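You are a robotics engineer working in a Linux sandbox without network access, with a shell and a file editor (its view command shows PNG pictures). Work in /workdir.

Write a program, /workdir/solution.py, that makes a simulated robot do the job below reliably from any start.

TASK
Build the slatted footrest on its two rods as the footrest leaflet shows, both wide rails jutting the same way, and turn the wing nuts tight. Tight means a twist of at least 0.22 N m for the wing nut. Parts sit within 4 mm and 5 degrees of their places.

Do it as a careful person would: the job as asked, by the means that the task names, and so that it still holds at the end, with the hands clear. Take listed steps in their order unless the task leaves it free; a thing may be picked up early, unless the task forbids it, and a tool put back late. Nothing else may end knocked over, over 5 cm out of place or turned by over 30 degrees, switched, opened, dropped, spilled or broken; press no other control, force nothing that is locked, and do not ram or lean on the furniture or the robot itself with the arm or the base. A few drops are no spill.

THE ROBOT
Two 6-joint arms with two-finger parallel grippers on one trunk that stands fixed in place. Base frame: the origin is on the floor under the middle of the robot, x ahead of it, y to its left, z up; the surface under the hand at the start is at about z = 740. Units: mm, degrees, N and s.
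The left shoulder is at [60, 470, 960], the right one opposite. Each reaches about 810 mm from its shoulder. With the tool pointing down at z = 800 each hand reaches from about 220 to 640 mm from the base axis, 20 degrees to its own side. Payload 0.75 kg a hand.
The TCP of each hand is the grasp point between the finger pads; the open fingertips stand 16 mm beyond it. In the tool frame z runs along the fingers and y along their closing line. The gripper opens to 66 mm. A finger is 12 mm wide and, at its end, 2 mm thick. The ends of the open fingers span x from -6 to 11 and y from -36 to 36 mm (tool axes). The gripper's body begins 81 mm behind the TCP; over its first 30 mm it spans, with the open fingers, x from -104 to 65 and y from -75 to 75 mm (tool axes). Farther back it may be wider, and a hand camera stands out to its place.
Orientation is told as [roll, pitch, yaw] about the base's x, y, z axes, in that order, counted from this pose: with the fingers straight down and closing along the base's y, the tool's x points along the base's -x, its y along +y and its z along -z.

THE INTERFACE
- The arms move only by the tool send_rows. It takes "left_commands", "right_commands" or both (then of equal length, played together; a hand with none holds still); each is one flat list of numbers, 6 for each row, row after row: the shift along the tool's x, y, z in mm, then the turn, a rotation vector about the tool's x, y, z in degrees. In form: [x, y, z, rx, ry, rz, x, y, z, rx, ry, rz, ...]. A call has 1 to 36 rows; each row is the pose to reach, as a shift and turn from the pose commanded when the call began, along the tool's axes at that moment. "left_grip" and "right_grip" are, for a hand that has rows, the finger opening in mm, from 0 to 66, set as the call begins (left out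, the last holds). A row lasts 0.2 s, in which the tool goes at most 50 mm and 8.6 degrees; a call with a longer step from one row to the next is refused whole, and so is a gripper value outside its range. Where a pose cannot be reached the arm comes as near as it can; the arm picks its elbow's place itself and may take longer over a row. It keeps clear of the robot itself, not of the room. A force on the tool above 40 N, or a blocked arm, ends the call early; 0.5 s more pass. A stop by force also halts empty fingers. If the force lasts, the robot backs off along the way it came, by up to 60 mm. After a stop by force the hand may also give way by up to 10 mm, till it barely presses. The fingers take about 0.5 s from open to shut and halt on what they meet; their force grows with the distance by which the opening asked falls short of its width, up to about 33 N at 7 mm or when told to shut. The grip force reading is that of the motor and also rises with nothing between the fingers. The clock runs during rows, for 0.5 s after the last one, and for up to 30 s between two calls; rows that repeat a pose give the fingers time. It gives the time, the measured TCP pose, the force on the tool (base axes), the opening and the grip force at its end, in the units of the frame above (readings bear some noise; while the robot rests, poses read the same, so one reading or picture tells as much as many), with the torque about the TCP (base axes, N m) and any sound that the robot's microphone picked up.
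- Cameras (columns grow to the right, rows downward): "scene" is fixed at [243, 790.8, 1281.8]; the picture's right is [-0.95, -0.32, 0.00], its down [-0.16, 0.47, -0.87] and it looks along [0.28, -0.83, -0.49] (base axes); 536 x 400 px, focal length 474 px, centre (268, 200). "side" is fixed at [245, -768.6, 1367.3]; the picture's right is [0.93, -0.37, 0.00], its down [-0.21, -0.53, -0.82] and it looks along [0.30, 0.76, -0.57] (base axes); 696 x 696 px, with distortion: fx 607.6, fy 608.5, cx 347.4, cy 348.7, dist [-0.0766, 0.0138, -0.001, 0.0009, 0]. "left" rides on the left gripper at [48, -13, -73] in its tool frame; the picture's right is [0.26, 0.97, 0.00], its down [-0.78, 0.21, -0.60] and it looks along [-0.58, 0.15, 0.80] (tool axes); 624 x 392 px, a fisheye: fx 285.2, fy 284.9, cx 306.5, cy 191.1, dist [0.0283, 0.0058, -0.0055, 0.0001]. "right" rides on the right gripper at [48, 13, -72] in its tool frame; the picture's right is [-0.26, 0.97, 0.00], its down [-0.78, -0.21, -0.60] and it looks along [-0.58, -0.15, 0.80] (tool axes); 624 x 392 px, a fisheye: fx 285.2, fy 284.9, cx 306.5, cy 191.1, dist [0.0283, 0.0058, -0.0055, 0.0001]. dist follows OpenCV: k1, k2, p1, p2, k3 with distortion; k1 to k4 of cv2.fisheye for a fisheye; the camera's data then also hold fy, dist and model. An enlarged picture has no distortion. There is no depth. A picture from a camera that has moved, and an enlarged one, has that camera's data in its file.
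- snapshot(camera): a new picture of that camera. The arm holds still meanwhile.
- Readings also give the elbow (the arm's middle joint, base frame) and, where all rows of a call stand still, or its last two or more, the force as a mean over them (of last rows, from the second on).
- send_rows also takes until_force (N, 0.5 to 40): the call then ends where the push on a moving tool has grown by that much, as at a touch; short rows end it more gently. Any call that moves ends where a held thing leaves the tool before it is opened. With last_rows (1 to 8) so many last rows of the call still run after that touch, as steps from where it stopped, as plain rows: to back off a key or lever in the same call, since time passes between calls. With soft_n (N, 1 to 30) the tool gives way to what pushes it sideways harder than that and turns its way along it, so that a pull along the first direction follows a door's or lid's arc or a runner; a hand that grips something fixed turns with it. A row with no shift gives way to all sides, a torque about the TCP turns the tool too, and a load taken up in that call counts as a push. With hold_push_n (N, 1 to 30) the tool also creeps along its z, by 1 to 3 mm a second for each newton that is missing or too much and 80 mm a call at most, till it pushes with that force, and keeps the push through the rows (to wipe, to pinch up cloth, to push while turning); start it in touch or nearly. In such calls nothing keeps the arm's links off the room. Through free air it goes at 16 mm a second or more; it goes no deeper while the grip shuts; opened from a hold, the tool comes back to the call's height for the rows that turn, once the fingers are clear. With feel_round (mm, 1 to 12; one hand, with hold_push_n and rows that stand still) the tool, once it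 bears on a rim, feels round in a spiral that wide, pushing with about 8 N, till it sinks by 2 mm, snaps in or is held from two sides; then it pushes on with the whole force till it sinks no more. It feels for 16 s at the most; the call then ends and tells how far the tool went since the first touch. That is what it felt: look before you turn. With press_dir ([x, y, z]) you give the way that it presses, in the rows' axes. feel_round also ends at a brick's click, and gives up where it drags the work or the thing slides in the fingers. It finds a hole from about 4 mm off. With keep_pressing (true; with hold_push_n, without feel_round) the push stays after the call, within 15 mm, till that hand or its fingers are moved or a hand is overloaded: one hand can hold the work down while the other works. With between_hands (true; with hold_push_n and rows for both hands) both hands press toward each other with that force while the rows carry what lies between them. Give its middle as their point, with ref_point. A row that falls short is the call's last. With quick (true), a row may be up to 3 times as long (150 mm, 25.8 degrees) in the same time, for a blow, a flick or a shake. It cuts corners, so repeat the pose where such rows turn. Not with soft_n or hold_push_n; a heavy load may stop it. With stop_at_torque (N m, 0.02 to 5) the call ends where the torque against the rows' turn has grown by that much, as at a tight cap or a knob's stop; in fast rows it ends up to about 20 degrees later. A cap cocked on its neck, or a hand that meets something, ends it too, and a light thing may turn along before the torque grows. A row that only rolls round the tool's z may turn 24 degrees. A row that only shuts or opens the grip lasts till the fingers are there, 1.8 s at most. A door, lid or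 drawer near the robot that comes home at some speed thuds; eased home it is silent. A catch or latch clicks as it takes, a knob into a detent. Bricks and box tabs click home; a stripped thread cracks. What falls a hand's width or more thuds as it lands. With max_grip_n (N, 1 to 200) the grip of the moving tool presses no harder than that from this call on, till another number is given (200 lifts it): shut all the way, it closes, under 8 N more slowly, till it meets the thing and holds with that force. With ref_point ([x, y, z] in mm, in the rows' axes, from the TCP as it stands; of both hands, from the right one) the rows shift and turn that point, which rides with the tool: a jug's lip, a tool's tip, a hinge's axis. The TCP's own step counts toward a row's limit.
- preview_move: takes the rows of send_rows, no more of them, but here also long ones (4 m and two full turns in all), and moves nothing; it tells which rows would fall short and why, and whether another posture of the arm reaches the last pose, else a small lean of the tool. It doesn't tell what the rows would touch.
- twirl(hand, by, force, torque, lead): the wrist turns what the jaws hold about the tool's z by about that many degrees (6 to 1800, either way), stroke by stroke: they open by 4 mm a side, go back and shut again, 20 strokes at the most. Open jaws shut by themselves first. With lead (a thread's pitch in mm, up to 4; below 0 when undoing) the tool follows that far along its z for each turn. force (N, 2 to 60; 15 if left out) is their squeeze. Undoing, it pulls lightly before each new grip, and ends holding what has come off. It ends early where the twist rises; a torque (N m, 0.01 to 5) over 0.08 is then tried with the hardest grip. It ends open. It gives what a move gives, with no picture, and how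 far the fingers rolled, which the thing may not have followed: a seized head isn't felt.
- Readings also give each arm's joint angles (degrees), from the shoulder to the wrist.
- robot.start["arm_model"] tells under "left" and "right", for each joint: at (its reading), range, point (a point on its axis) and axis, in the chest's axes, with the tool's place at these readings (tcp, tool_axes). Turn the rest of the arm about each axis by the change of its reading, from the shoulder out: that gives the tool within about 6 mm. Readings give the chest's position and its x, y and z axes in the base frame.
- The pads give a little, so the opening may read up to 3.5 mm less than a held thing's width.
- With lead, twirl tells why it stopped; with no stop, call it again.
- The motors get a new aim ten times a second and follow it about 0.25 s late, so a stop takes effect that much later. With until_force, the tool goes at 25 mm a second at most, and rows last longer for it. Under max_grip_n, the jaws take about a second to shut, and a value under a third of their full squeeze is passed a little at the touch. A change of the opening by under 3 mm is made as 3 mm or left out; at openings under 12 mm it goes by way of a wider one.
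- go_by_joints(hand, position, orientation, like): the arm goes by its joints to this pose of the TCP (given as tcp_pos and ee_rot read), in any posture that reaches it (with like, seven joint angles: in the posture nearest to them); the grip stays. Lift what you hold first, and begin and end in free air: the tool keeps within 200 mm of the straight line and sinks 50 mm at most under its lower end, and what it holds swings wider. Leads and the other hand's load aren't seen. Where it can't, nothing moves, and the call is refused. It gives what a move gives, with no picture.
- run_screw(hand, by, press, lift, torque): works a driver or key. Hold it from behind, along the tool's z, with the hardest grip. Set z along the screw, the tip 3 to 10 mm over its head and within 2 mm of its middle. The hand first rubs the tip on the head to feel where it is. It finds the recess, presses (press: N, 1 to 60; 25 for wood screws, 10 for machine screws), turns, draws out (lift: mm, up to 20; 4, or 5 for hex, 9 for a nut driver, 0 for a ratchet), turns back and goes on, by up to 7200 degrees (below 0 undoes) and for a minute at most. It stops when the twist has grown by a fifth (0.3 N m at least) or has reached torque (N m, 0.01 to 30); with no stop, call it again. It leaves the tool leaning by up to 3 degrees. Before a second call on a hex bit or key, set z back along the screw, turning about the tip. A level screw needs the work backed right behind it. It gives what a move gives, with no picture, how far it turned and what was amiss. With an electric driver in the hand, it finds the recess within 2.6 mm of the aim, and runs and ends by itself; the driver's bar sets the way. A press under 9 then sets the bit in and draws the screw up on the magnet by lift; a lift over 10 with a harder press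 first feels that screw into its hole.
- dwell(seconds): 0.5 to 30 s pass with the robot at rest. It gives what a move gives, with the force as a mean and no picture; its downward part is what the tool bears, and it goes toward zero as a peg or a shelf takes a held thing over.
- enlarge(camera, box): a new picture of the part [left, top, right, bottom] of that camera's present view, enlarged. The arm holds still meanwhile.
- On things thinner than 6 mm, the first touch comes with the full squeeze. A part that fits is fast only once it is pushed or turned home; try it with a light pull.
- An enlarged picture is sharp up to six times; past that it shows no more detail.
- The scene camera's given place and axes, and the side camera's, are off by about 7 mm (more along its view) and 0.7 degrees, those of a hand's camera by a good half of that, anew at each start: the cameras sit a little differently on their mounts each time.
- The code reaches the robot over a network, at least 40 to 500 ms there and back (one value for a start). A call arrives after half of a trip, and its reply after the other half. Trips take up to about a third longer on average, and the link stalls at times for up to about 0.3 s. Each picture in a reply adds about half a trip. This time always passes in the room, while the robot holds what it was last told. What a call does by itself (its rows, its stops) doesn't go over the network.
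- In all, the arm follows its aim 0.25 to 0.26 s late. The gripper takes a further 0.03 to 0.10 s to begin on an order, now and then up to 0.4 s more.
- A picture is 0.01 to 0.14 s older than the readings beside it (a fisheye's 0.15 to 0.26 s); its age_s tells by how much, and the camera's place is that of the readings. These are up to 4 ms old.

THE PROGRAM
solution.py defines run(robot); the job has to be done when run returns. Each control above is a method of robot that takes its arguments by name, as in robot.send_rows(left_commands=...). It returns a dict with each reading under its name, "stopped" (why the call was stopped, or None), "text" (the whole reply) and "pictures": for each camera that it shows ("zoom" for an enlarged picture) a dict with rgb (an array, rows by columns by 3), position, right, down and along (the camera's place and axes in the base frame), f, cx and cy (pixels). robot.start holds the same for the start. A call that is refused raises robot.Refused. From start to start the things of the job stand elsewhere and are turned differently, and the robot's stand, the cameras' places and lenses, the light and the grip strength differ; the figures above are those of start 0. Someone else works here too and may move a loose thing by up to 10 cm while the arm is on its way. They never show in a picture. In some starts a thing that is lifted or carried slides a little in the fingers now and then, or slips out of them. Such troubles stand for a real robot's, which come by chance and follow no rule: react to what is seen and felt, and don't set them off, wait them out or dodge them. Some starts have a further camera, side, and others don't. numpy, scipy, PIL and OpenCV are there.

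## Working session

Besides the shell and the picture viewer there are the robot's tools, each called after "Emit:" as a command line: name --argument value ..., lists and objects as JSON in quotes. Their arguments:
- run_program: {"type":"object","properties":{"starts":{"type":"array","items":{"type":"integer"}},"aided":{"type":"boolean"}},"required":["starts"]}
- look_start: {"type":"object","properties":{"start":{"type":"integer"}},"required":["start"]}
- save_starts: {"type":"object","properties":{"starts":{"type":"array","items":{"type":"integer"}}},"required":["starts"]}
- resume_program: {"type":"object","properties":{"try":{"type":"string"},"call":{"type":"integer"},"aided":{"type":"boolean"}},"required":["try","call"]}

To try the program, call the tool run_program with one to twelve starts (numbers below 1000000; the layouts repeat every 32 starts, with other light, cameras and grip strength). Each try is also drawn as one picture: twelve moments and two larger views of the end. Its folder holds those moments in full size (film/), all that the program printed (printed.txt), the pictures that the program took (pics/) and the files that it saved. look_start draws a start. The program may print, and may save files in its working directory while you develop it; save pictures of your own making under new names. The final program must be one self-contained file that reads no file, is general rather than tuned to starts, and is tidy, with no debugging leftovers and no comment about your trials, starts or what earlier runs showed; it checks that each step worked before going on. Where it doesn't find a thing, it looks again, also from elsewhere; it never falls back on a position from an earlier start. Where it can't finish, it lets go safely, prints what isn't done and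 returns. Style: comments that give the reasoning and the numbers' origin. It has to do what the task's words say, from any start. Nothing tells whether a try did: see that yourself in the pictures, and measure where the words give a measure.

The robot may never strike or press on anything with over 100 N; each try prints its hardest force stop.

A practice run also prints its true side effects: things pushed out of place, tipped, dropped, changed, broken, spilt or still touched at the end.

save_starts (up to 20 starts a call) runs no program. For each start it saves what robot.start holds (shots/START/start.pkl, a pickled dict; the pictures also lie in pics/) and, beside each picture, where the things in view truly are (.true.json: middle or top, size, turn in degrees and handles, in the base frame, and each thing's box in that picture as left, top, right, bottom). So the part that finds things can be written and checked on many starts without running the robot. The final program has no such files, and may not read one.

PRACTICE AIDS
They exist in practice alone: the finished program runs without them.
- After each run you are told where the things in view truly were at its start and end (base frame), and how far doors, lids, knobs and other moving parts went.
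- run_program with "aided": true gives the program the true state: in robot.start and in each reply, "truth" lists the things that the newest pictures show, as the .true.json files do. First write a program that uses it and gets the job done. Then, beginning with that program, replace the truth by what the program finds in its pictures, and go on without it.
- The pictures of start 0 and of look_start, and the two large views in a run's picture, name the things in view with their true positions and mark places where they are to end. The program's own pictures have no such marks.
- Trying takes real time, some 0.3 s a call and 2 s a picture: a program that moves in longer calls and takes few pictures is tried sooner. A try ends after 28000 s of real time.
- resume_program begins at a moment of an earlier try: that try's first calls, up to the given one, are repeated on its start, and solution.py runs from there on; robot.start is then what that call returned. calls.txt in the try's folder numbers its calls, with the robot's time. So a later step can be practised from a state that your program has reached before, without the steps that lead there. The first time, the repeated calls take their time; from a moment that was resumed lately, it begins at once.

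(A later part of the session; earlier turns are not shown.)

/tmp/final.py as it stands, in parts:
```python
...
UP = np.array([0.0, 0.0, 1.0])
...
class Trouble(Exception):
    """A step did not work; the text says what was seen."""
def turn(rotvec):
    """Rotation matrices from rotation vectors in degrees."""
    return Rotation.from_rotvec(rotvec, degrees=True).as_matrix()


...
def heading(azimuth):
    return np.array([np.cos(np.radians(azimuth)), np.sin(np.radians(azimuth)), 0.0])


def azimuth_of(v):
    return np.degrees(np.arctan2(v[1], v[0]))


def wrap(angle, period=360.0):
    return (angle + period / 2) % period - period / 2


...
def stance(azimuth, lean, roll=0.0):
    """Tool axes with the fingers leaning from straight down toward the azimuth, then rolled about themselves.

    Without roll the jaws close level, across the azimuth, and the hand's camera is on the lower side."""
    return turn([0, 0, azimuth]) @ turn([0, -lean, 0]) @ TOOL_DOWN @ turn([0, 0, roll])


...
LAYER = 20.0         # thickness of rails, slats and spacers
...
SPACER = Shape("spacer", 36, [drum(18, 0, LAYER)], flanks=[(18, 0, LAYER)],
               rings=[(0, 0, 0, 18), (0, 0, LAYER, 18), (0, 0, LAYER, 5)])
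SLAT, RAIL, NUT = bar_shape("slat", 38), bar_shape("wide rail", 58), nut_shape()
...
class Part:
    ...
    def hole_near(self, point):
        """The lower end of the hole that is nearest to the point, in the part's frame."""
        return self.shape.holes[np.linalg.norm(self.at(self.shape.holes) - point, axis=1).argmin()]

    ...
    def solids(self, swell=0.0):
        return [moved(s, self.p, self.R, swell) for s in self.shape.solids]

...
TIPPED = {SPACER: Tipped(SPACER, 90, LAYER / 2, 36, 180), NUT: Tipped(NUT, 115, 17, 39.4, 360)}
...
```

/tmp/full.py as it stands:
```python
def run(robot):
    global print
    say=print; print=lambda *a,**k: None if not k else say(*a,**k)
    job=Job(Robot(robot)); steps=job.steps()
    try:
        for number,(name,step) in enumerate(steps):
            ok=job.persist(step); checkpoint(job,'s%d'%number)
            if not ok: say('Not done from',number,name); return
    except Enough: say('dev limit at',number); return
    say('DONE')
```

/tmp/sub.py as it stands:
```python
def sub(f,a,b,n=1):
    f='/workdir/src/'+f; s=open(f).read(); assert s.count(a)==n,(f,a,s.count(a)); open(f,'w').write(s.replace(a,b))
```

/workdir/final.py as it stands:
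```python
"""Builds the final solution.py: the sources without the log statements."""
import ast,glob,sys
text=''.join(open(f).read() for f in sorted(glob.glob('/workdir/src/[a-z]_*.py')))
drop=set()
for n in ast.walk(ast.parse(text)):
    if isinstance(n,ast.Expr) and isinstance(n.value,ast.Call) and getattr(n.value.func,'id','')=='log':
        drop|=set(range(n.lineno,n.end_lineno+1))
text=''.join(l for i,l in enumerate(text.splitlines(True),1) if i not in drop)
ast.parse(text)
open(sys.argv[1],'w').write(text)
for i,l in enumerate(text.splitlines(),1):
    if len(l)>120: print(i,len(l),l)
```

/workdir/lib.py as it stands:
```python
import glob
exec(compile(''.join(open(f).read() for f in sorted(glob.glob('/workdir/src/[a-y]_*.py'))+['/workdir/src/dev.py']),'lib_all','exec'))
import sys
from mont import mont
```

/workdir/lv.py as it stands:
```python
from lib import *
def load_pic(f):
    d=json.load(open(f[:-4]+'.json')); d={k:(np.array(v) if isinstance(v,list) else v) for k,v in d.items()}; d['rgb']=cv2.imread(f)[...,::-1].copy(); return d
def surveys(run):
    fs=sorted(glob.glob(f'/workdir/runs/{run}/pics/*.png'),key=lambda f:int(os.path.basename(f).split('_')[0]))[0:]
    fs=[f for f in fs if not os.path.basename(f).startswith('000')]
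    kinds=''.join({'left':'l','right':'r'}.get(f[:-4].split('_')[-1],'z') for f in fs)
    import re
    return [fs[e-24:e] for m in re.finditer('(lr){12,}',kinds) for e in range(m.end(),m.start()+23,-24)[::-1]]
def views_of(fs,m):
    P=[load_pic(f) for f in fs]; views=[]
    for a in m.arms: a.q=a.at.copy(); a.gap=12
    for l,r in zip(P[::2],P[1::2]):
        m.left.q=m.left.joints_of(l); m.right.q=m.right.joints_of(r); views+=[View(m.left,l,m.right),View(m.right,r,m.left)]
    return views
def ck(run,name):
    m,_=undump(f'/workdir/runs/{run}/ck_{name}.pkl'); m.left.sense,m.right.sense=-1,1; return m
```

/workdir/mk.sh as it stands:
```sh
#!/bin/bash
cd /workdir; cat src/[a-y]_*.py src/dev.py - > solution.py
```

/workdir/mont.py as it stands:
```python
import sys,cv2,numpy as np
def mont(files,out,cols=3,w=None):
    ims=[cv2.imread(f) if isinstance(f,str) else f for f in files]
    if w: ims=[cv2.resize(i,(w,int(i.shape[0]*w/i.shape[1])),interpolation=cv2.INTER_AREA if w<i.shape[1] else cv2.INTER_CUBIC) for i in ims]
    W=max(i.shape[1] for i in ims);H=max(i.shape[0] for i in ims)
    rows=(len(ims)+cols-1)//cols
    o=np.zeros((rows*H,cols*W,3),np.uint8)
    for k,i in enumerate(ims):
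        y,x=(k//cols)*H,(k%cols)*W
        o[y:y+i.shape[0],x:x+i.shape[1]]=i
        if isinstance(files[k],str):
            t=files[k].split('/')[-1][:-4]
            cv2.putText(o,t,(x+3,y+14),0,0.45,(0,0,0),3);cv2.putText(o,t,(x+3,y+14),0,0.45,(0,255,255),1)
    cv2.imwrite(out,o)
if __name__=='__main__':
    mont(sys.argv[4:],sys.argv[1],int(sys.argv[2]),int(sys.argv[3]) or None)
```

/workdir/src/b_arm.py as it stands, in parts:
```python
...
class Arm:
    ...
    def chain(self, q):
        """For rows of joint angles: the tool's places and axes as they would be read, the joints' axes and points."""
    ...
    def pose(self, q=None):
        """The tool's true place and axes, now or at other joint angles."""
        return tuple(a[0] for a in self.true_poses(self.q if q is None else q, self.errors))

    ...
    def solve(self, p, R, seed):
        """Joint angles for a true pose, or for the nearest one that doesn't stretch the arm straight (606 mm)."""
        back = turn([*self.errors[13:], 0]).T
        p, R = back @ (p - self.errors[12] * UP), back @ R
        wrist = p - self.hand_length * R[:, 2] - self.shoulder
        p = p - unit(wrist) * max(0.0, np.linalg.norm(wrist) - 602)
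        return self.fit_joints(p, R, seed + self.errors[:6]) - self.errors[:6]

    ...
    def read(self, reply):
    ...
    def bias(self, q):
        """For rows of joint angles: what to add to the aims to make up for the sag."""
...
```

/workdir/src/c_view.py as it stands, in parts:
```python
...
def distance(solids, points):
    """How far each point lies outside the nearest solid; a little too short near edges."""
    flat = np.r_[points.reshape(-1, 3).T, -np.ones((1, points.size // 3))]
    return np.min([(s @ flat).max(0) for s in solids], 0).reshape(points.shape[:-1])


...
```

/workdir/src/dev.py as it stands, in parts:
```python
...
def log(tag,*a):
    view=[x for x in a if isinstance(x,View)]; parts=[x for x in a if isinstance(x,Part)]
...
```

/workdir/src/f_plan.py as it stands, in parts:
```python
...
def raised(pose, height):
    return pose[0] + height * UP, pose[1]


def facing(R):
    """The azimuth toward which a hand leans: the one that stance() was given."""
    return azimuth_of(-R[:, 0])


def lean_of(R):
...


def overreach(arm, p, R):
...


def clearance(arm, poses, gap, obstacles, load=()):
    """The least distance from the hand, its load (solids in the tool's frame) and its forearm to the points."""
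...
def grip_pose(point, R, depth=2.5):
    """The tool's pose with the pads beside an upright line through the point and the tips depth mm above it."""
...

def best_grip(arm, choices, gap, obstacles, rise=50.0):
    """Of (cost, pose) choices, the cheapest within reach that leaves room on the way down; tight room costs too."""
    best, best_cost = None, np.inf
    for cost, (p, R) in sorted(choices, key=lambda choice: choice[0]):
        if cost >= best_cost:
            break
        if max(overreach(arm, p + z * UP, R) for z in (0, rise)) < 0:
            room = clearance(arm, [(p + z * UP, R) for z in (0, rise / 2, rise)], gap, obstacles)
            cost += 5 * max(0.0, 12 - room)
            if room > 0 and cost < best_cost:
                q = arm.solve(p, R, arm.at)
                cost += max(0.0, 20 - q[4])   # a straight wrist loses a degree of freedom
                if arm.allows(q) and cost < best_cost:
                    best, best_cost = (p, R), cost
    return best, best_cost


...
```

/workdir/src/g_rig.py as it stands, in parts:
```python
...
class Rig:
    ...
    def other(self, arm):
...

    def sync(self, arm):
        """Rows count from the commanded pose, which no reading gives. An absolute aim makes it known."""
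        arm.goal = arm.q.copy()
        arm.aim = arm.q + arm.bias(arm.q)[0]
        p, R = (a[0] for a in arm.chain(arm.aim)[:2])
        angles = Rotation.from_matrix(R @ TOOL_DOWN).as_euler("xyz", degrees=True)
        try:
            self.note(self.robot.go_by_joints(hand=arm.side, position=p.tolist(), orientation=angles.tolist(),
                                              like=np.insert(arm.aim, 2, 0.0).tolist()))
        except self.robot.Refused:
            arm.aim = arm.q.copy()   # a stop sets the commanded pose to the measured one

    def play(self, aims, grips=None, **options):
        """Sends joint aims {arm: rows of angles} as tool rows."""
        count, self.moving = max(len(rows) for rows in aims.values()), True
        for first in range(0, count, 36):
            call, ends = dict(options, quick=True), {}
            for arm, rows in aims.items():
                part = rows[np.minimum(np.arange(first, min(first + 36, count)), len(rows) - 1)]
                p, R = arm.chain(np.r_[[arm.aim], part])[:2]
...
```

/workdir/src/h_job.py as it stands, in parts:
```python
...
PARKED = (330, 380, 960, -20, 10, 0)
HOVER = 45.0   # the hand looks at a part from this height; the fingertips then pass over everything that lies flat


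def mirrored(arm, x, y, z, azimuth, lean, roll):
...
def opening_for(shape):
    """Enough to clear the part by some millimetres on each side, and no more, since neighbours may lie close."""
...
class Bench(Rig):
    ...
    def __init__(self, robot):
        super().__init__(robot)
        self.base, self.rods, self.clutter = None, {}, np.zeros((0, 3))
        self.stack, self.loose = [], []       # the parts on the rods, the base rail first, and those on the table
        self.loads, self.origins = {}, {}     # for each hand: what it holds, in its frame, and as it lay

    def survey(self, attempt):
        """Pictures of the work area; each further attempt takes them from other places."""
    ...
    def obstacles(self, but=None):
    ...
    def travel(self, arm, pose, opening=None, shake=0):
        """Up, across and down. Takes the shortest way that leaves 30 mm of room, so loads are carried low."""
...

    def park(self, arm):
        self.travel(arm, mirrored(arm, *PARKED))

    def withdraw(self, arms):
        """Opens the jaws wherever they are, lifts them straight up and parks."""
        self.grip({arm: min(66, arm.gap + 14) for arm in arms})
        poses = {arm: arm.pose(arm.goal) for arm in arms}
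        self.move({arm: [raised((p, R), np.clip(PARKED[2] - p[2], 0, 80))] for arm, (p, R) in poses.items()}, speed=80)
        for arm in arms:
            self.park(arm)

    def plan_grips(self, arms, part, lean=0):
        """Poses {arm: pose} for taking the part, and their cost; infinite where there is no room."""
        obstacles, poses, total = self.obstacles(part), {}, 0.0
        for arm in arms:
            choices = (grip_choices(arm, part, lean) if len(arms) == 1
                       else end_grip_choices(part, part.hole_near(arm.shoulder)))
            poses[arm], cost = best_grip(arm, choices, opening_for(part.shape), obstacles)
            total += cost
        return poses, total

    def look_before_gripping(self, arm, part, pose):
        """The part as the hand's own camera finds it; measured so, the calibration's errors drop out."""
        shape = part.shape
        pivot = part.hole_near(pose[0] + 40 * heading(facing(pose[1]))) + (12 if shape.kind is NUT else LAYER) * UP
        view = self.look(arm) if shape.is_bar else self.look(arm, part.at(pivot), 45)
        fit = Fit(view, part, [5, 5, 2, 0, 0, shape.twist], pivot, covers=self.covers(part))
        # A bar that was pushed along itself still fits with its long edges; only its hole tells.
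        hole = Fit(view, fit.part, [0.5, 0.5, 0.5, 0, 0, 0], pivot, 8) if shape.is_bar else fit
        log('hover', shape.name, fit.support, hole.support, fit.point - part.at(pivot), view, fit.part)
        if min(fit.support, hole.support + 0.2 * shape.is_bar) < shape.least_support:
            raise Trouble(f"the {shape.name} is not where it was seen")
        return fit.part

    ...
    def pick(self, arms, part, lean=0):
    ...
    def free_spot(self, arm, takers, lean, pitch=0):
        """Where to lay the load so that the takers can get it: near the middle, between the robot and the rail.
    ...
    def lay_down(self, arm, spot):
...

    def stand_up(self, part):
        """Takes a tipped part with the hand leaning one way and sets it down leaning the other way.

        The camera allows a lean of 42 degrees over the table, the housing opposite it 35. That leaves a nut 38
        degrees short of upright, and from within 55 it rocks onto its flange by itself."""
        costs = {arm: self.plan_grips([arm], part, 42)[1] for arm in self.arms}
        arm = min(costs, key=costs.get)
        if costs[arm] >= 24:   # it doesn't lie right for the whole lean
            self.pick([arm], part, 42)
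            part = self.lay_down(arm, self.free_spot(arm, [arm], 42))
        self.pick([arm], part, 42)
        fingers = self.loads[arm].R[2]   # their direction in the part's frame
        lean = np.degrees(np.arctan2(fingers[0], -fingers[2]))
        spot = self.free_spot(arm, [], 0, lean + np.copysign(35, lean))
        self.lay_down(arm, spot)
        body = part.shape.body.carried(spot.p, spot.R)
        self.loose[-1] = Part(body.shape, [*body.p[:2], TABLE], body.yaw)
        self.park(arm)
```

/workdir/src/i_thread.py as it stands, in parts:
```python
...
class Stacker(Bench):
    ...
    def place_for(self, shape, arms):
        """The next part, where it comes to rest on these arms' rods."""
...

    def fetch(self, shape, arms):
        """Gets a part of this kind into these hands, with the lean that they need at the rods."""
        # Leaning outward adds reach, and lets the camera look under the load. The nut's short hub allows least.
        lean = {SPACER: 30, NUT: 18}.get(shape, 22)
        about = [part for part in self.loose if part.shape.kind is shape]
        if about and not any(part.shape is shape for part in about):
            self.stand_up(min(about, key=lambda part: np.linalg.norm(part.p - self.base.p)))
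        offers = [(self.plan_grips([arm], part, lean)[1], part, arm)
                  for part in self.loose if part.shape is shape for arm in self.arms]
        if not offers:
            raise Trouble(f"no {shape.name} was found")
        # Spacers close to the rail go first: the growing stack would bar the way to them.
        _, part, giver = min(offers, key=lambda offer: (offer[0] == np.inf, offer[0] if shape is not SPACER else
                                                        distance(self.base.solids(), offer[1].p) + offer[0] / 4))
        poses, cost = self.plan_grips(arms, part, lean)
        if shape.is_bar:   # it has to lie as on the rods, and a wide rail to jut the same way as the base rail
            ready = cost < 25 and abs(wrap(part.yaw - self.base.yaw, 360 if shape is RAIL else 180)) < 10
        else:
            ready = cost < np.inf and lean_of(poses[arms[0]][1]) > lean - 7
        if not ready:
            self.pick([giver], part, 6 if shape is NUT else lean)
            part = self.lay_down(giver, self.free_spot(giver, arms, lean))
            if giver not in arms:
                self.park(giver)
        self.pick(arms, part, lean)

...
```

```bash
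cd /tmp; cat > /tmp/d3.py <<'E'
import sys; sys.path.insert(0,'/workdir')
from lv import *
for c in ('s0','s2','s3'):
    m=ck('039_start124',c)
    for part in m.loose:
        if part.shape is SPACER:
            poses,cost=m.plan_grips([m.left],part,30); p,R=poses[m.left]
            print(c,part.p.round(),'cost %.1f'%cost,'lean %.0f'%lean_of(R),'swing %.0f'%wrap(facing(R)-azimuth_of(part.p-m.left.shoulder)),'tilt %.0f'%np.degrees(np.arcsin(R[2,1])),'over %.0f'%overreach(m.left,p,R),'room %.1f'%clearance(m.left,[(p,R)],52,m.obstacles(part)), m.left.solve(p,R,m.left.at).round())
E
python3 /tmp/d3.py; cd /workdir; python3 mont.py v/m.png 2 620 runs/039_start124/L0187_hover.jpg runs/039_start124/L0194_load.jpg
```

```text
s0 [658. 204. 740.] cost 0.5 lean 30 swing -2 tilt 0 over -45 room 12.6 [24. 57. 60.  2. 35. -2.]
s0 [544. 315. 740.] cost 3.8 lean 24 swing -2 tilt 0 over -172 room 13.2 [ 17.  36. 102.   3.  20.  -3.]
s0 [607. 341. 740.] cost 2.0 lean 27 swing 2 tilt 0 over -129 room 13.4 [14. 42. 90. -4. 23.  7.]
s0 [625. 269. 740.] cost 3.5 lean 30 swing 14 tilt 0 over -96 room 12.1 [ 23.  48.  80. -21.  27.  35.]
s0 [677. 147. 740.] cost 20.6 lean 33 swing -26 tilt 5 over -9 room 11.9 [ 25.  68.  39.  14.  44. -33.]
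s0 [542. 249. 740.] cost 5.1 lean 30 swing 18 tilt 0 over -163 room 12.3 [ 29.  39. 100. -40.  19.  60.]
s2 [544. 315. 740.] cost 3.8 lean 24 swing -2 tilt 0 over -172 room 27.1 [ 17.  36. 102.   3.  20.  -3.]
s2 [607. 341. 740.] cost 2.0 lean 27 swing 2 tilt 0 over -129 room 13.4 [14. 42. 90. -4. 23.  7.]
s2 [625. 269. 740.] cost 3.5 lean 30 swing 14 tilt 0 over -96 room 12.1 [ 23.  48.  80. -21.  27.  35.]
s2 [677. 147. 740.] cost 0.5 lean 30 swing -2 tilt 0 over -3 room 17.8 [27. 70. 34.  1. 48. -1.]
s3 [544. 315. 740.] cost 3.8 lean 24 swing -2 tilt 0 over -172 room 27.1 [ 17.  36. 102.   3.  20.  -3.]
s3 [607. 341. 740.] cost 2.0 lean 27 swing 2 tilt 0 over -129 room 13.4 [14. 42. 90. -4. 23.  7.]
s3 [625. 269. 740.] cost 3.5 lean 30 swing 14 tilt 0 over -96 room 12.1 [ 23.  48.  80. -21.  27.  35.]
s3 [677. 147. 740.] cost 18.0 lean 33 swing -10 tilt -5 over -4 room 11.6 [ 24.  70.  36.  19.  47. -24.]
```

View /workdir/v/m.png

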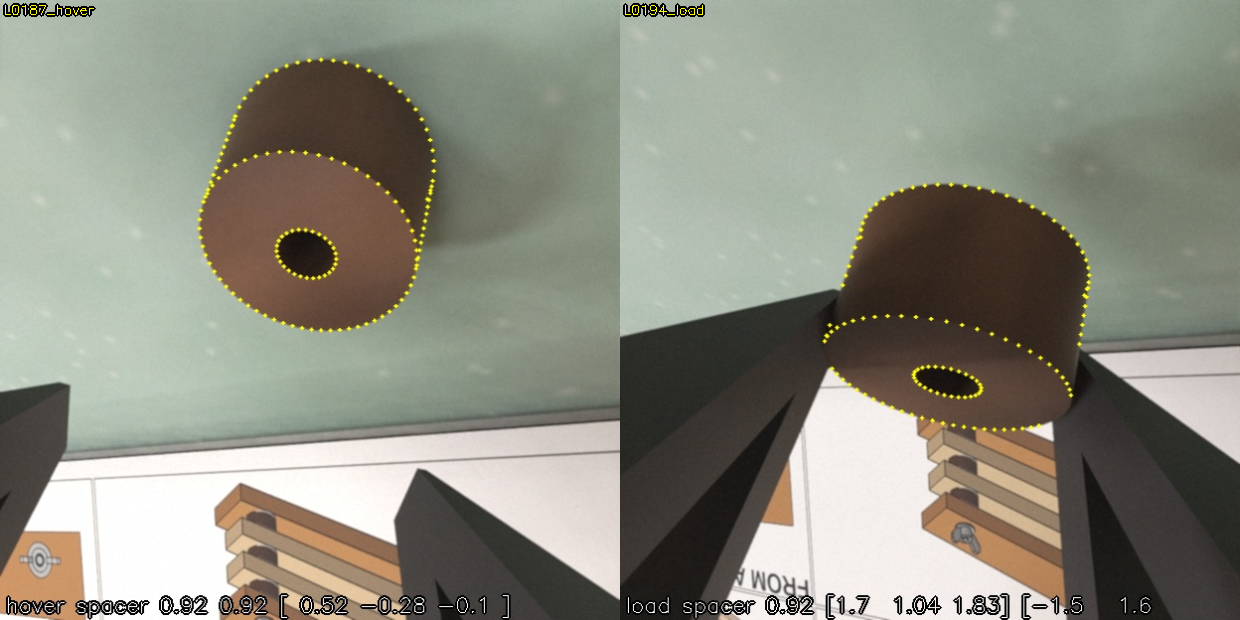

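```bash
cd /workdir; cat > /tmp/d4.py <<'E'
import glob,re,numpy as np
rows=[]
for f in sorted(glob.glob('/workdir/runs/03[29]_*/log.txt')):
    L=open(f).read().split('\n')
    for i,l in enumerate(L):
        if ' hover spacer' in l and i+3<len(L) and ' down ' in L[i+1] and ' load ' in L[i+3]:
            num=lambda s:[float(x) for x in re.findall(r'-?\d+\.?\d*(?:e-?\d+)?',s)]
            d=num(L[i+1].split('down')[1]); s=num(L[i+2].split('shut')[1]); n=num(L[i+3].split(' in ')[1]); up=num(L[i+3].split(' up ')[1])
            rows.append((f.split('/')[3],int(l.split()[0]),d[2],s[3],n[0],n[2],s[0],'Trouble' in ' '.join(L[i+4:i+9])))
a=np.array([r[2:] for r in rows],float); print(len(a)); print(np.percentile(a,[1,10,50,90,99],axis=0).round(1))
for r in rows:
    if r[3]>3.5 or r[7]: print(r)
E
python3 /tmp/d4.py
```

```text
231
[[-0.6 -0.4 -1.4 10.2 32.2  0. ]
 [ 0.6  0.8  0.8 11.6 32.3  0. ]
 [ 2.3  2.5  3.1 13.  34.4  0. ]
 [ 4.9  4.8  5.6 15.1 34.8  0. ]
 [ 6.9  7.8  8.2 16.6 35.   0. ]]
('032_start0', 41, 3.71, 3.61, 3.77, 13.6, 32.6, False)
('032_start0', 172, 5.13, 5.13, 3.5, 15.4, 33.7, False)
('032_start0', 292, 5.14, 3.74, 5.53, 13.87, 34.5, False)
('032_start1', 64, 4.29, 4.59, 4.99, 14.03, 32.6, False)
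('032_start1', 170, 4.39, 5.1, 5.53, 14.3, 33.1, False)
('032_start10', 77, 4.06, 4.16, 3.13, 14.84, 32.2, False)
('032_start10', 147, 6.47, 7.17, 6.7, 16.36, 34.8, False)
('032_start10', 174, 4.33, 4.74, 5.77, 14.92, 33.0, False)
('032_start11', 76, 5.18, 5.55, 7.09, 16.62, 35.0, False)
('032_start11', 158, 3.92, 4.12, 4.11, 14.88, 33.9, False)
('032_start11', 181, 6.13, 6.48, 9.37, 14.91, 32.5, False)
('032_start11', 313, 4.51, 4.59, 4.04, 15.18, 34.6, False)
('032_start11', 325, 5.03, 4.33, 4.55, 15.19, 34.6, False)
('032_start11', 348, 4.31, 4.31, 6.25, 14.3, 32.5, False)
('032_start14', 162, 5.91, 5.98, 5.61, 17.75, 32.3, False)
('032_start14', 175, 2.97, 3.54, 2.89, 13.51, 34.7, False)
('032_start14', 280, 3.4, 3.93, 2.72, 13.94, 34.7, False)
('032_start14', 387, 5.34, 5.34, 4.86, 15.52, 34.0, False)
('032_start15', 182, 5.32, 5.45, 6.23, 15.38, 32.7, False)
('032_start16', 41, 3.89, 3.78, 5.12, 13.93, 32.4, False)
('032_start16', 64, 5.98, 5.87, 6.47, 15.88, 33.7, False)
('032_start16', 146, 4.56, 4.36, 4.57, 15.2, 34.5, False)
('032_start17', 41, 4.83, 4.23, 3.52, 16.18, 32.3, False)
('032_start17', 147, 3.54, 3.64, 3.77, 15.13, 32.3, False)
('032_start17', 252, 3.33, 3.63, 4.84, 14.39, 34.6, False)
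('032_start17', 275, 3.73, 3.83, 6.71, 12.83, 34.3, False)
('032_start2', 41, 7.08, 6.78, 7.57, 16.02, 34.6, False)
('032_start2', 148, 4.44, 4.65, 4.3, 14.94, 34.2, False)
('032_start2', 172, 6.48, 6.48, 6.7, 16.65, 32.6, False)
('032_start3', 111, 4.23, 4.53, 4.68, 14.82, 32.5, False)
('032_start3', 233, 3.51, 3.52, 5.74, 13.6, 32.3, False)
('032_start7', 65, 4.15, 4.36, 3.97, 14.55, 34.3, False)
('032_start7', 172, 4.29, 4.82, 5.8, 14.01, 34.8, False)
('032_start8', 41, 4.08, 4.15, 5.4, 13.98, 32.3, False)
('032_start8', 251, 5.14, 4.82, 6.7, 14.0, 34.8, False)
('039_start115', 98, 3.33, 3.22, 4.07, 13.75, 32.5, True)
('039_start115', 174, 8.31, 8.31, 9.2, 16.63, 34.0, False)
('039_start116', 213, 3.48, 3.77, 4.04, 14.76, 34.9, False)
('039_start117', 54, 4.94, 5.28, 4.38, 15.74, 32.2, False)
('039_start117', 204, 3.0, 3.55, 2.69, 13.97, 34.8, False)
('039_start117', 236, 5.69, 5.79, 5.43, 15.85, 33.9, False)
('039_start118', 382, 4.89, 4.94, 5.45, 15.13, 34.6, False)
('039_start119', 199, 4.98, 4.87, 5.61, 14.3, 34.2, False)
('039_start119', 329, 3.55, 3.55, 5.35, 13.04, 32.3, False)
('039_start120', 54, 4.8, 4.19, 3.52, 15.09, 34.7, False)
('039_start120', 83, 3.6, 3.8, 4.94, 13.51, 34.7, False)
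('039_start120', 314, 5.17, 4.28, 5.57, 14.4, 34.7, False)
('039_start121', 292, 3.53, 4.25, 4.78, 13.57, 34.7, False)
('039_start121', 393, 5.3, 5.78, 6.72, 15.06, 34.4, False)
('039_start122', 54, 9.04, 9.05, 7.69, 18.56, 32.5, False)
('039_start122', 87, 4.69, 4.8, 5.47, 14.49, 34.8, False)
('039_start122', 344, 2.76, 3.54, 2.26, 13.75, 35.0, False)
('039_start123', 54, 4.45, 3.95, 4.22, 14.24, 34.7, False)
('039_start123', 83, 4.38, 4.59, 5.37, 14.08, 34.4, False)
('039_start123', 360, 3.59, 3.51, 2.41, 14.74, 32.4, False)
('039_start124', 187, 5.2, 8.01, 7.45, 16.05, 35.0, True)
('039_start125', 54, 6.13, 5.83, 5.18, 15.58, 34.8, False)
('039_start125', 231, 5.43, 5.43, 6.12, 15.53, 34.8, False)
```

```bash
cd /workdir; cat > /tmp/e1.py <<'E'
import sys; sys.path.insert(0,'/tmp')
from sub import sub
# hole ahead of the hand
sub('h_job.py','''        pivot = part.hole_near(pose[0] + 40 * heading(facing(pose[1]))) + (12 if shape.kind is NUT else LAYER) * UP
''','''        ahead = pose[0] + 90 * heading(facing(pose[1]))   # of a bar's holes, the camera sees the one ahead of the hand
        pivot = part.hole_near(ahead) + (12 if shape.kind is NUT else LAYER) * UP
''')
# absolute aim
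sub('g_rig.py','''    def sync(self, arm):
        """Rows count from the commanded pose, which no reading gives. An absolute aim makes it known."""
        arm.goal = arm.q.copy()
        arm.aim = arm.q + arm.bias(arm.q)[0]
        p, R = (a[0] for a in arm.chain(arm.aim)[:2])
''','''    def confirm_aim(self, arm):
        """Rows count from the commanded pose, which no reading gives. An absolute aim makes it known."""
        p, R = (a[0] for a in arm.chain(arm.aim)[:2])
''')
sub('g_rig.py','''                                              like=np.insert(arm.aim, 2, 0.0).tolist()))
        except self.robot.Refused:
            arm.aim = arm.q.copy()   # a stop sets the commanded pose to the measured one
''','''                                              like=np.insert(arm.aim, 2, 0.0).tolist()))
            return True
        except self.robot.Refused:
            return False

    def sync(self, arm):
        """Starts afresh from where the arm is."""
        arm.goal, arm.aim = arm.q.copy(), arm.q + arm.bias(arm.q)[0]
        if not self.confirm_aim(arm):
            arm.aim = arm.q.copy()   # a stop sets the commanded pose to the measured one
''')
sub('h_job.py','''    def park(self, arm):
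''','''    def park(self, arm):
        self.confirm_aim(arm)   # where jaws open under strain, the robot takes back its command by the strain
''')
# joint ends
sub('f_plan.py','''                cost += max(0.0, 20 - q[4])   # a straight wrist loses a degree of freedom
''','''                cost += max(0.0, 20 - q[4])   # a straight wrist loses a degree of freedom
                cost += 10 * max(0.0, 2.5 - abs(arm.limits - q[:, None]).min())   # a joint at its end falls short
''')
sub('f_plan.py','''    if part.shape is SPACER:
        return [(abs(swing) / 4 + abs(slope - lean) / 2 + 2 * abs(tilt),
                 grip_pose(part.p, stance(outward + swing, slope) @ turn([tilt, 0, 0]), 2.5 - abs(tilt) / 6))
''','''    if part.shape is SPACER:   # aimed almost at the table, since a descent ends some millimetres high
        return [(abs(swing) / 4 + abs(slope - lean) / 2 + 2 * abs(tilt),
                 grip_pose(part.p, stance(outward + swing, slope) @ turn([tilt, 0, 0]), 0.5 - abs(tilt) / 6))
''')
# another way after a failure
sub('h_job.py','''        self.loads, self.origins = {}, {}     # for each hand: what it holds, in its frame, and as it lay
''','''        self.loads, self.origins = {}, {}     # for each hand: what it holds, in its frame, and as it lay
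        self.failed_grips = []
''')
sub('h_job.py','''            poses[arm], cost = best_grip(arm, choices, opening_for(part.shape), obstacles)
''','''            for failed in self.failed_grips:   # what didn't work is tried from another place or side
                choices = [(cost + 15 * alike(pose, failed), pose) for cost, pose in choices]
            poses[arm], cost = best_grip(arm, choices, opening_for(part.shape), obstacles)
''')
sub('h_job.py','''        for arm in arms:
            self.travel(arm, raised(poses[arm], HOVER), opening_for(part.shape))
''','''        self.failed_grips += poses.values()   # until the part is seen to be in the hand
        for arm in arms:
            self.travel(arm, raised(poses[arm], HOVER), opening_for(part.shape))
''')
sub('h_job.py','''        for arm in arms:
            self.check_load(arm)

    def check_load''','''        for arm in arms:
            self.check_load(arm)
        del self.failed_grips[-len(arms):]

    def check_load''')
sub('f_plan.py','''def facing(R):''','''def alike(pose, other):
    """Within 15 mm and 10 degrees."""
    return np.linalg.norm(pose[0] - other[0]) < 15 and np.trace(pose[1].T @ other[1]) > 1 + 2 * np.cos(np.radians(10))


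def facing(R):''')
# order of fetching
sub('i_thread.py','''    def fetch(self, shape, arms):
''','''    def choose(self, parts, lean):
        """Of these parts the one to take next, and the arm that gets it best; None where there is no room at any."""
        best, best_score = None, np.inf
        for part in parts:
            costs = {arm: self.plan_grips([arm], part, lean)[1] for arm in self.arms}
            arm = min(costs, key=costs.get)
            # The growing stack bars the way where the leaning hand has to be beside it. Such spacers go first.
            hand = part.p - np.linspace(0, 110, 6)[:, None] * heading(azimuth_of(part.p - arm.shoulder))
            score = 2 * costs[arm] + distance(self.base.solids(), hand).min() * (part.shape is SPACER)
            if score < best_score:
                best, best_score = (part, arm), score
        return best

    def fetch(self, shape, arms):
''')
sub('i_thread.py','''        about = [part for part in self.loose if part.shape.kind is shape]
        if about and not any(part.shape is shape for part in about):
            self.stand_up(min(about, key=lambda part: np.linalg.norm(part.p - self.base.p)))
        offers = [(self.plan_grips([arm], part, lean)[1], part, arm)
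                  for part in self.loose if part.shape is shape for arm in self.arms]
        if not offers:
            raise Trouble(f"no {shape.name} was found")
        # Spacers close to the rail go first: the growing stack would bar the way to them.
        _, part, giver = min(offers, key=lambda offer: (offer[0] == np.inf, offer[0] if shape is not SPACER else
                                                        distance(self.base.solids(), offer[1].p) + offer[0] / 4))
''','''        tipped = self.choose([part for part in self.loose if part.shape is TIPPED.get(shape)], STEEPEST_LEAN)
        if tipped:
            self.stand_up(*tipped)
        chosen = self.choose([part for part in self.loose if part.shape is shape], lean)
        if not chosen:
            raise Trouble(f"no {shape.name} was found where the fingers can get at it")
        part, giver = chosen
''')
sub('h_job.py','''    def stand_up(self, part):
        """Takes a tipped part with the hand leaning one way and sets it down leaning the other way.

        The camera allows a lean of 42 degrees over the table, the housing opposite it 35. That leaves a nut 38
        degrees short of upright, and from within 55 it rocks onto its flange by itself."""
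        costs = {arm: self.plan_grips([arm], part, 42)[1] for arm in self.arms}
        arm = min(costs, key=costs.get)
        if costs[arm] >= 24:   # it doesn't lie right for the whole lean
            self.pick([arm], part, 42)
            part = self.lay_down(arm, self.free_spot(arm, [arm], 42))
        self.pick([arm], part, 42)
''','''    def stand_up(self, part, arm):
        """Takes a tipped part with the hand leaning one way and sets it down leaning the other way.

        The housing opposite the camera allows 35 degrees that way. That leaves a nut 38 degrees short of upright,
        and from within 55 it rocks onto its flange by itself."""
        if self.plan_grips([arm], part, STEEPEST_LEAN)[1] >= 24:   # it doesn't lie right for the whole lean
            self.pick([arm], part, STEEPEST_LEAN)
            part = self.lay_down(arm, self.free_spot(arm, [arm], STEEPEST_LEAN))
        self.pick([arm], part, STEEPEST_LEAN)
''')
sub('h_job.py','''HOVER = 45.0   # the hand looks at a part from this height; the fingertips then pass over everything that lies flat
''','''HOVER = 45.0   # the hand looks at a part from this height; the fingertips then pass over everything that lies flat
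FULL_LEAN = 42   # degrees; leaning farther, the hand's camera would come down on the table
''')
import re
for f in ('h_job.py','i_thread.py'):
    s=open('/workdir/src/'+f).read(); open('/workdir/src/'+f,'w').write(s.replace('STEEPEST_LEAN','FULL_LEAN'))
E
python3 /tmp/e1.py; cat lib.py | head -20; cat > /tmp/d5.py <<'E'
import sys; sys.path.insert(0,'/workdir')
from lv import *
import time
for run in [f'039_start{s}' for s in range(114,126)]+[f'032_start{s}' for s in (0,1,2,3,7,8,10,11,14,15,16,17)]:
    m=ck(run,'s0'); m.failed_grips=[]; out=[]; t=time.time()
    for k in range(6):
        part,arm=m.choose([p for p in m.loose if p.shape is SPACER],30)
        poses,cost=m.plan_grips([arm],part,30); p,R=poses[arm]
        out.append('(%d,%d) c%.0f q%.0f t%.0f|'%(*part.p[:2],cost,arm.solve(p,R,arm.at)[1],np.degrees(np.arcsin(R[2,1]))))
        m.loose.remove(part); m.stack.append(m.place_for(SPACER,[m.arms[k%2]]))
        if k%2: m.stack.append(m.place_for(SLAT,m.arms))
    print(run[4:],*out,'%.0fs'%(time.time()-t),flush=True)
E
cd /tmp; python3 /tmp/d5.py
```

```text
import glob
exec(compile(''.join(open(f).read() for f in sorted(glob.glob('/workdir/src/[a-y]_*.py'))+['/workdir/src/dev.py']),'lib_all','exec'))
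import sys
from mont import mont
start114 (663,151) c0 q65 t0| (595,243) c2 q46 t0| (454,188) c6 q34 t0| (537,313) c5 q37 t0| (598,320) c2 q43 t0| (682,327) c0 q55 t0| 6s
start115 (689,140) c22 q69 t0| (603,235) c4 q47 t0| (479,233) c6 q34 t0| (594,306) c3 q42 t0| (459,335) c8 q28 t0| (558,372) c5 q37 t0| 8s
start116 (671,199) c0 q60 t0| (477,178) c7 q37 t0| (532,252) c4 q37 t0| (699,280) c0 q60 t0| (410,305) c7 q24 t0| (602,361) c2 q41 t0| 6s
start117 (491,144) c3 q41 t0| (610,235) c0 q48 t0| (685,232) c0 q63 t0| (443,216) c6 q32 t0| (557,317) c4 q39 t0| (628,349) c0 q45 t0| 5s
start118 (535,245) c5 q38 t0| (685,239) c4 q61 t0| (685,179) c0 q66 t0| (615,292) c2 q45 t0| (708,341) c0 q58 t0| (493,352) c8 q31 t0| 7s
start119 (665,206) c0 q59 t0| (476,209) c5 q35 t0| (595,247) c1 q45 t0| (623,325) c1 q45 t0| (685,342) c0 q54 t0| (531,357) c5 q34 t0| 5s
start120 (638,130) c35 q67 t0| (456,132) c4 q38 t0| (506,283) c6 q34 t0| (579,296) c4 q41 t0| (746,315) c4 q67 t0| (444,344) c8 q27 t0| 9s
start121 (646,192) c0 q56 t0| (707,162) c6 q67 t0| (533,248) c5 q38 t0| (434,228) c8 q31 t0| (705,282) c0 q62 t0| (586,309) c4 q42 t0| 7s
start122 (680,201) c0 q63 t0| (681,111) c39 q69 t0| (499,282) c6 q34 t0| (634,295) c0 q47 t0| (412,185) c8 q31 t0| (526,354) c6 q34 t0| 7s
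start123 (648,152) c4 q67 t0| (637,255) c0 q50 t0| (530,280) c5 q37 t0| (470,308) c8 q31 t0| (594,334) c3 q41 t0| (674,354) c0 q52 t0| 7s
start124 (658,203) c2 q58 t0| (677,146) c2 q67 t0| (541,248) c6 q39 t0| (625,269) c4 q49 t0| (543,315) c4 q36 t0| (606,341) c2 q43 t0| 5s
start125 (640,163) c8 q67 t0| (636,244) c0 q52 t0| (514,262) c14 q41 t0| (700,287) c0 q62 t0| (578,303) c2 q42 t0| (517,322) c5 q35 t0| 6s
start0 (656,167) c6 q65 t0| (462,209) c6 q33 t0| (683,259) c0 q58 t0| (542,259) c6 q39 t0| (547,328) c5 q37 t0| (670,349) c0 q51 t0| 6s
start1 (689,123) c20 q67 t0| (716,200) c4 q66 t0| (532,249) c4 q37 t0| (608,277) c2 q44 t0| (450,330) c8 q27 t0| (622,341) c2 q43 t0| 7s
start2 (653,187) c0 q59 t0| (636,112) c30 q67 t0| (585,248) c2 q45 t0| (686,261) c0 q60 t0| (509,289) c5 q35 t0| (581,345) c4 q41 t0| 7s
start3 (679,133) c4 q66 t0| (605,234) c1 q46 t0| (484,123) c4 q41 t0| (702,299) c0 q58 t0| (514,301) c6 q34 t0| (606,319) c2 q42 t0| 6s
start7 (656,145) c4 q67 t0| (599,230) c0 q46 t0| (680,228) c0 q60 t0| (525,256) c6 q37 t0| (522,329) c5 q34 t0| (615,346) c2 q44 t0| 6s
start8 (648,205) c4 q58 t0| (707,144) c25 q69 t0| (473,199) c5 q35 t0| (554,254) c4 q40 t0| (678,265) c0 q56 t0| (547,347) c5 q36 t0| 6s
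start10 (658,116) c3 q68 t0| (591,232) c1 q45 t0| (680,224) c0 q61 t0| (450,199) c6 q33 t0| (512,297) c5 q34 t0| (598,311) c2 q43 t0| 6s
start11 (649,172) c2 q59 t0| (477,244) c6 q34 t0| (600,250) c8 q48 t0| (707,273) c0 q63 t0| (605,316) c2 q43 t0| (538,314) c5 q36 t0| 6s
start14 (680,166) c0 q67 t0| (442,234) c7 q31 t0| (612,288) c2 q45 t0| (548,294) c5 q38 t0| (721,328) c0 q63 t0| (477,315) c8 q30 t0| 8s
start15 (656,173) c2 q60 t0| (551,257) c4 q40 t0| (610,261) c2 q47 t0| (479,258) c6 q33 t0| (435,131) c5 q36 t0| (562,364) c5 q38 t0| 7s
start16 (658,176) c5 q63 t0| (679,237) c0 q60 t0| (600,252) c0 q45 t0| (405,208) c8 q29 t0| (544,320) c4 q37 t0| (645,337) c0 q48 t0| 6s
start17 (670,150) c0 q67 t0| (691,252) c0 q60 t0| (517,269) c5 q35 t0| (608,297) c2 q44 t0| (418,250) c8 q28 t0| (692,333) c0 q55 t0| 7s
```

```bash
cd /tmp; cat > /tmp/d6.py <<'E'
import sys; sys.path.insert(0,'/workdir')
from lv import *
for run in ['039_start115','039_start120','039_start122','032_start1','032_start2','032_start8']:
    m=ck(run,'s0'); m.failed_grips=[]
    for k in range(2):
        part,arm=m.choose([p for p in m.loose if p.shape is SPACER],30)
        poses,cost=m.plan_grips([arm],part,30); p,R=poses[arm]
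        if cost>15:
            ob=m.obstacles(part); rooms=[clearance(arm,[(p+z*UP,R)],52,ob) for z in (0,25,50)]
            d=np.array([clearance(arm,[(p+z*UP,R) for z in (0,25,50)],52,o[None]) for o in ob[np.linalg.norm(ob-p,axis=1)<250]]); w=ob[np.linalg.norm(ob-p,axis=1)<250][d.argmin()]
            print(run,k,part.p.round(),'cost %.1f'%cost,'lean %.0f'%lean_of(R),'swing %.0f'%wrap(facing(R)-azimuth_of(part.p-arm.shoulder)),'tilt %.0f'%np.degrees(np.arcsin(R[2,1])),'over %.0f'%overreach(arm,p,R),'room',np.round(rooms),'at',w.round(), arm.solve(p,R,arm.at).round(1))
        m.loose.remove(part); m.stack.append(m.place_for(SPACER,[m.arms[k%2]]))
E
python3 /tmp/d6.py
```

```text
039_start115 0 [689. 141. 740.] cost 22.5 lean 39 swing -14 tilt 0 over -11 room [12. 16. 16.] at [586. 180. 756.] [ 23.7  68.8  40.4  21.2  34.3 -32. ]
039_start120 0 [639. 131. 740.] cost 34.9 lean 24 swing -2 tilt 0 over -10 room [6. 6. 6.] at [549. 149. 884.] [31.3 66.8 39.  -1.1 50.1 -0.3]
039_start122 1 [681. 112. 740.] cost 39.0 lean 39 swing -2 tilt 0 over -8 room [ 8. 18. 18.] at [583. 150. 761.] [28.9 69.1 40.   4.2 31.3 -5.2]
032_start1 0 [690. 124. 740.] cost 19.8 lean 39 swing -6 tilt 0 over -6 room [ 9. 16. 16.] at [599. 176. 761.] [ 27.6  67.4  43.5   8.1  31.9 -13.7]
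032_start2 1 [636. 113. 740.] cost 29.5 lean 27 swing -6 tilt 0 over -11 room [7. 7. 7.] at [542. 144. 874.] [ 30.3  67.5  38.4   5.6  47.3 -10.5]
032_start8 1 [708. 144. 740.] cost 25.1 lean 42 swing -2 tilt 0 over -8 room [12. 23. 29.] at [591. 168. 761.] [25.5 69.4 40.6  7.6 28.1 -6.1]
```

```bash
cd /workdir; ./mk.sh < /tmp/full.py; python3 -c "import ast;ast.parse(open('solution.py').read())"; python3 final.py /tmp/final_check.py
```

```text
(no output)
```

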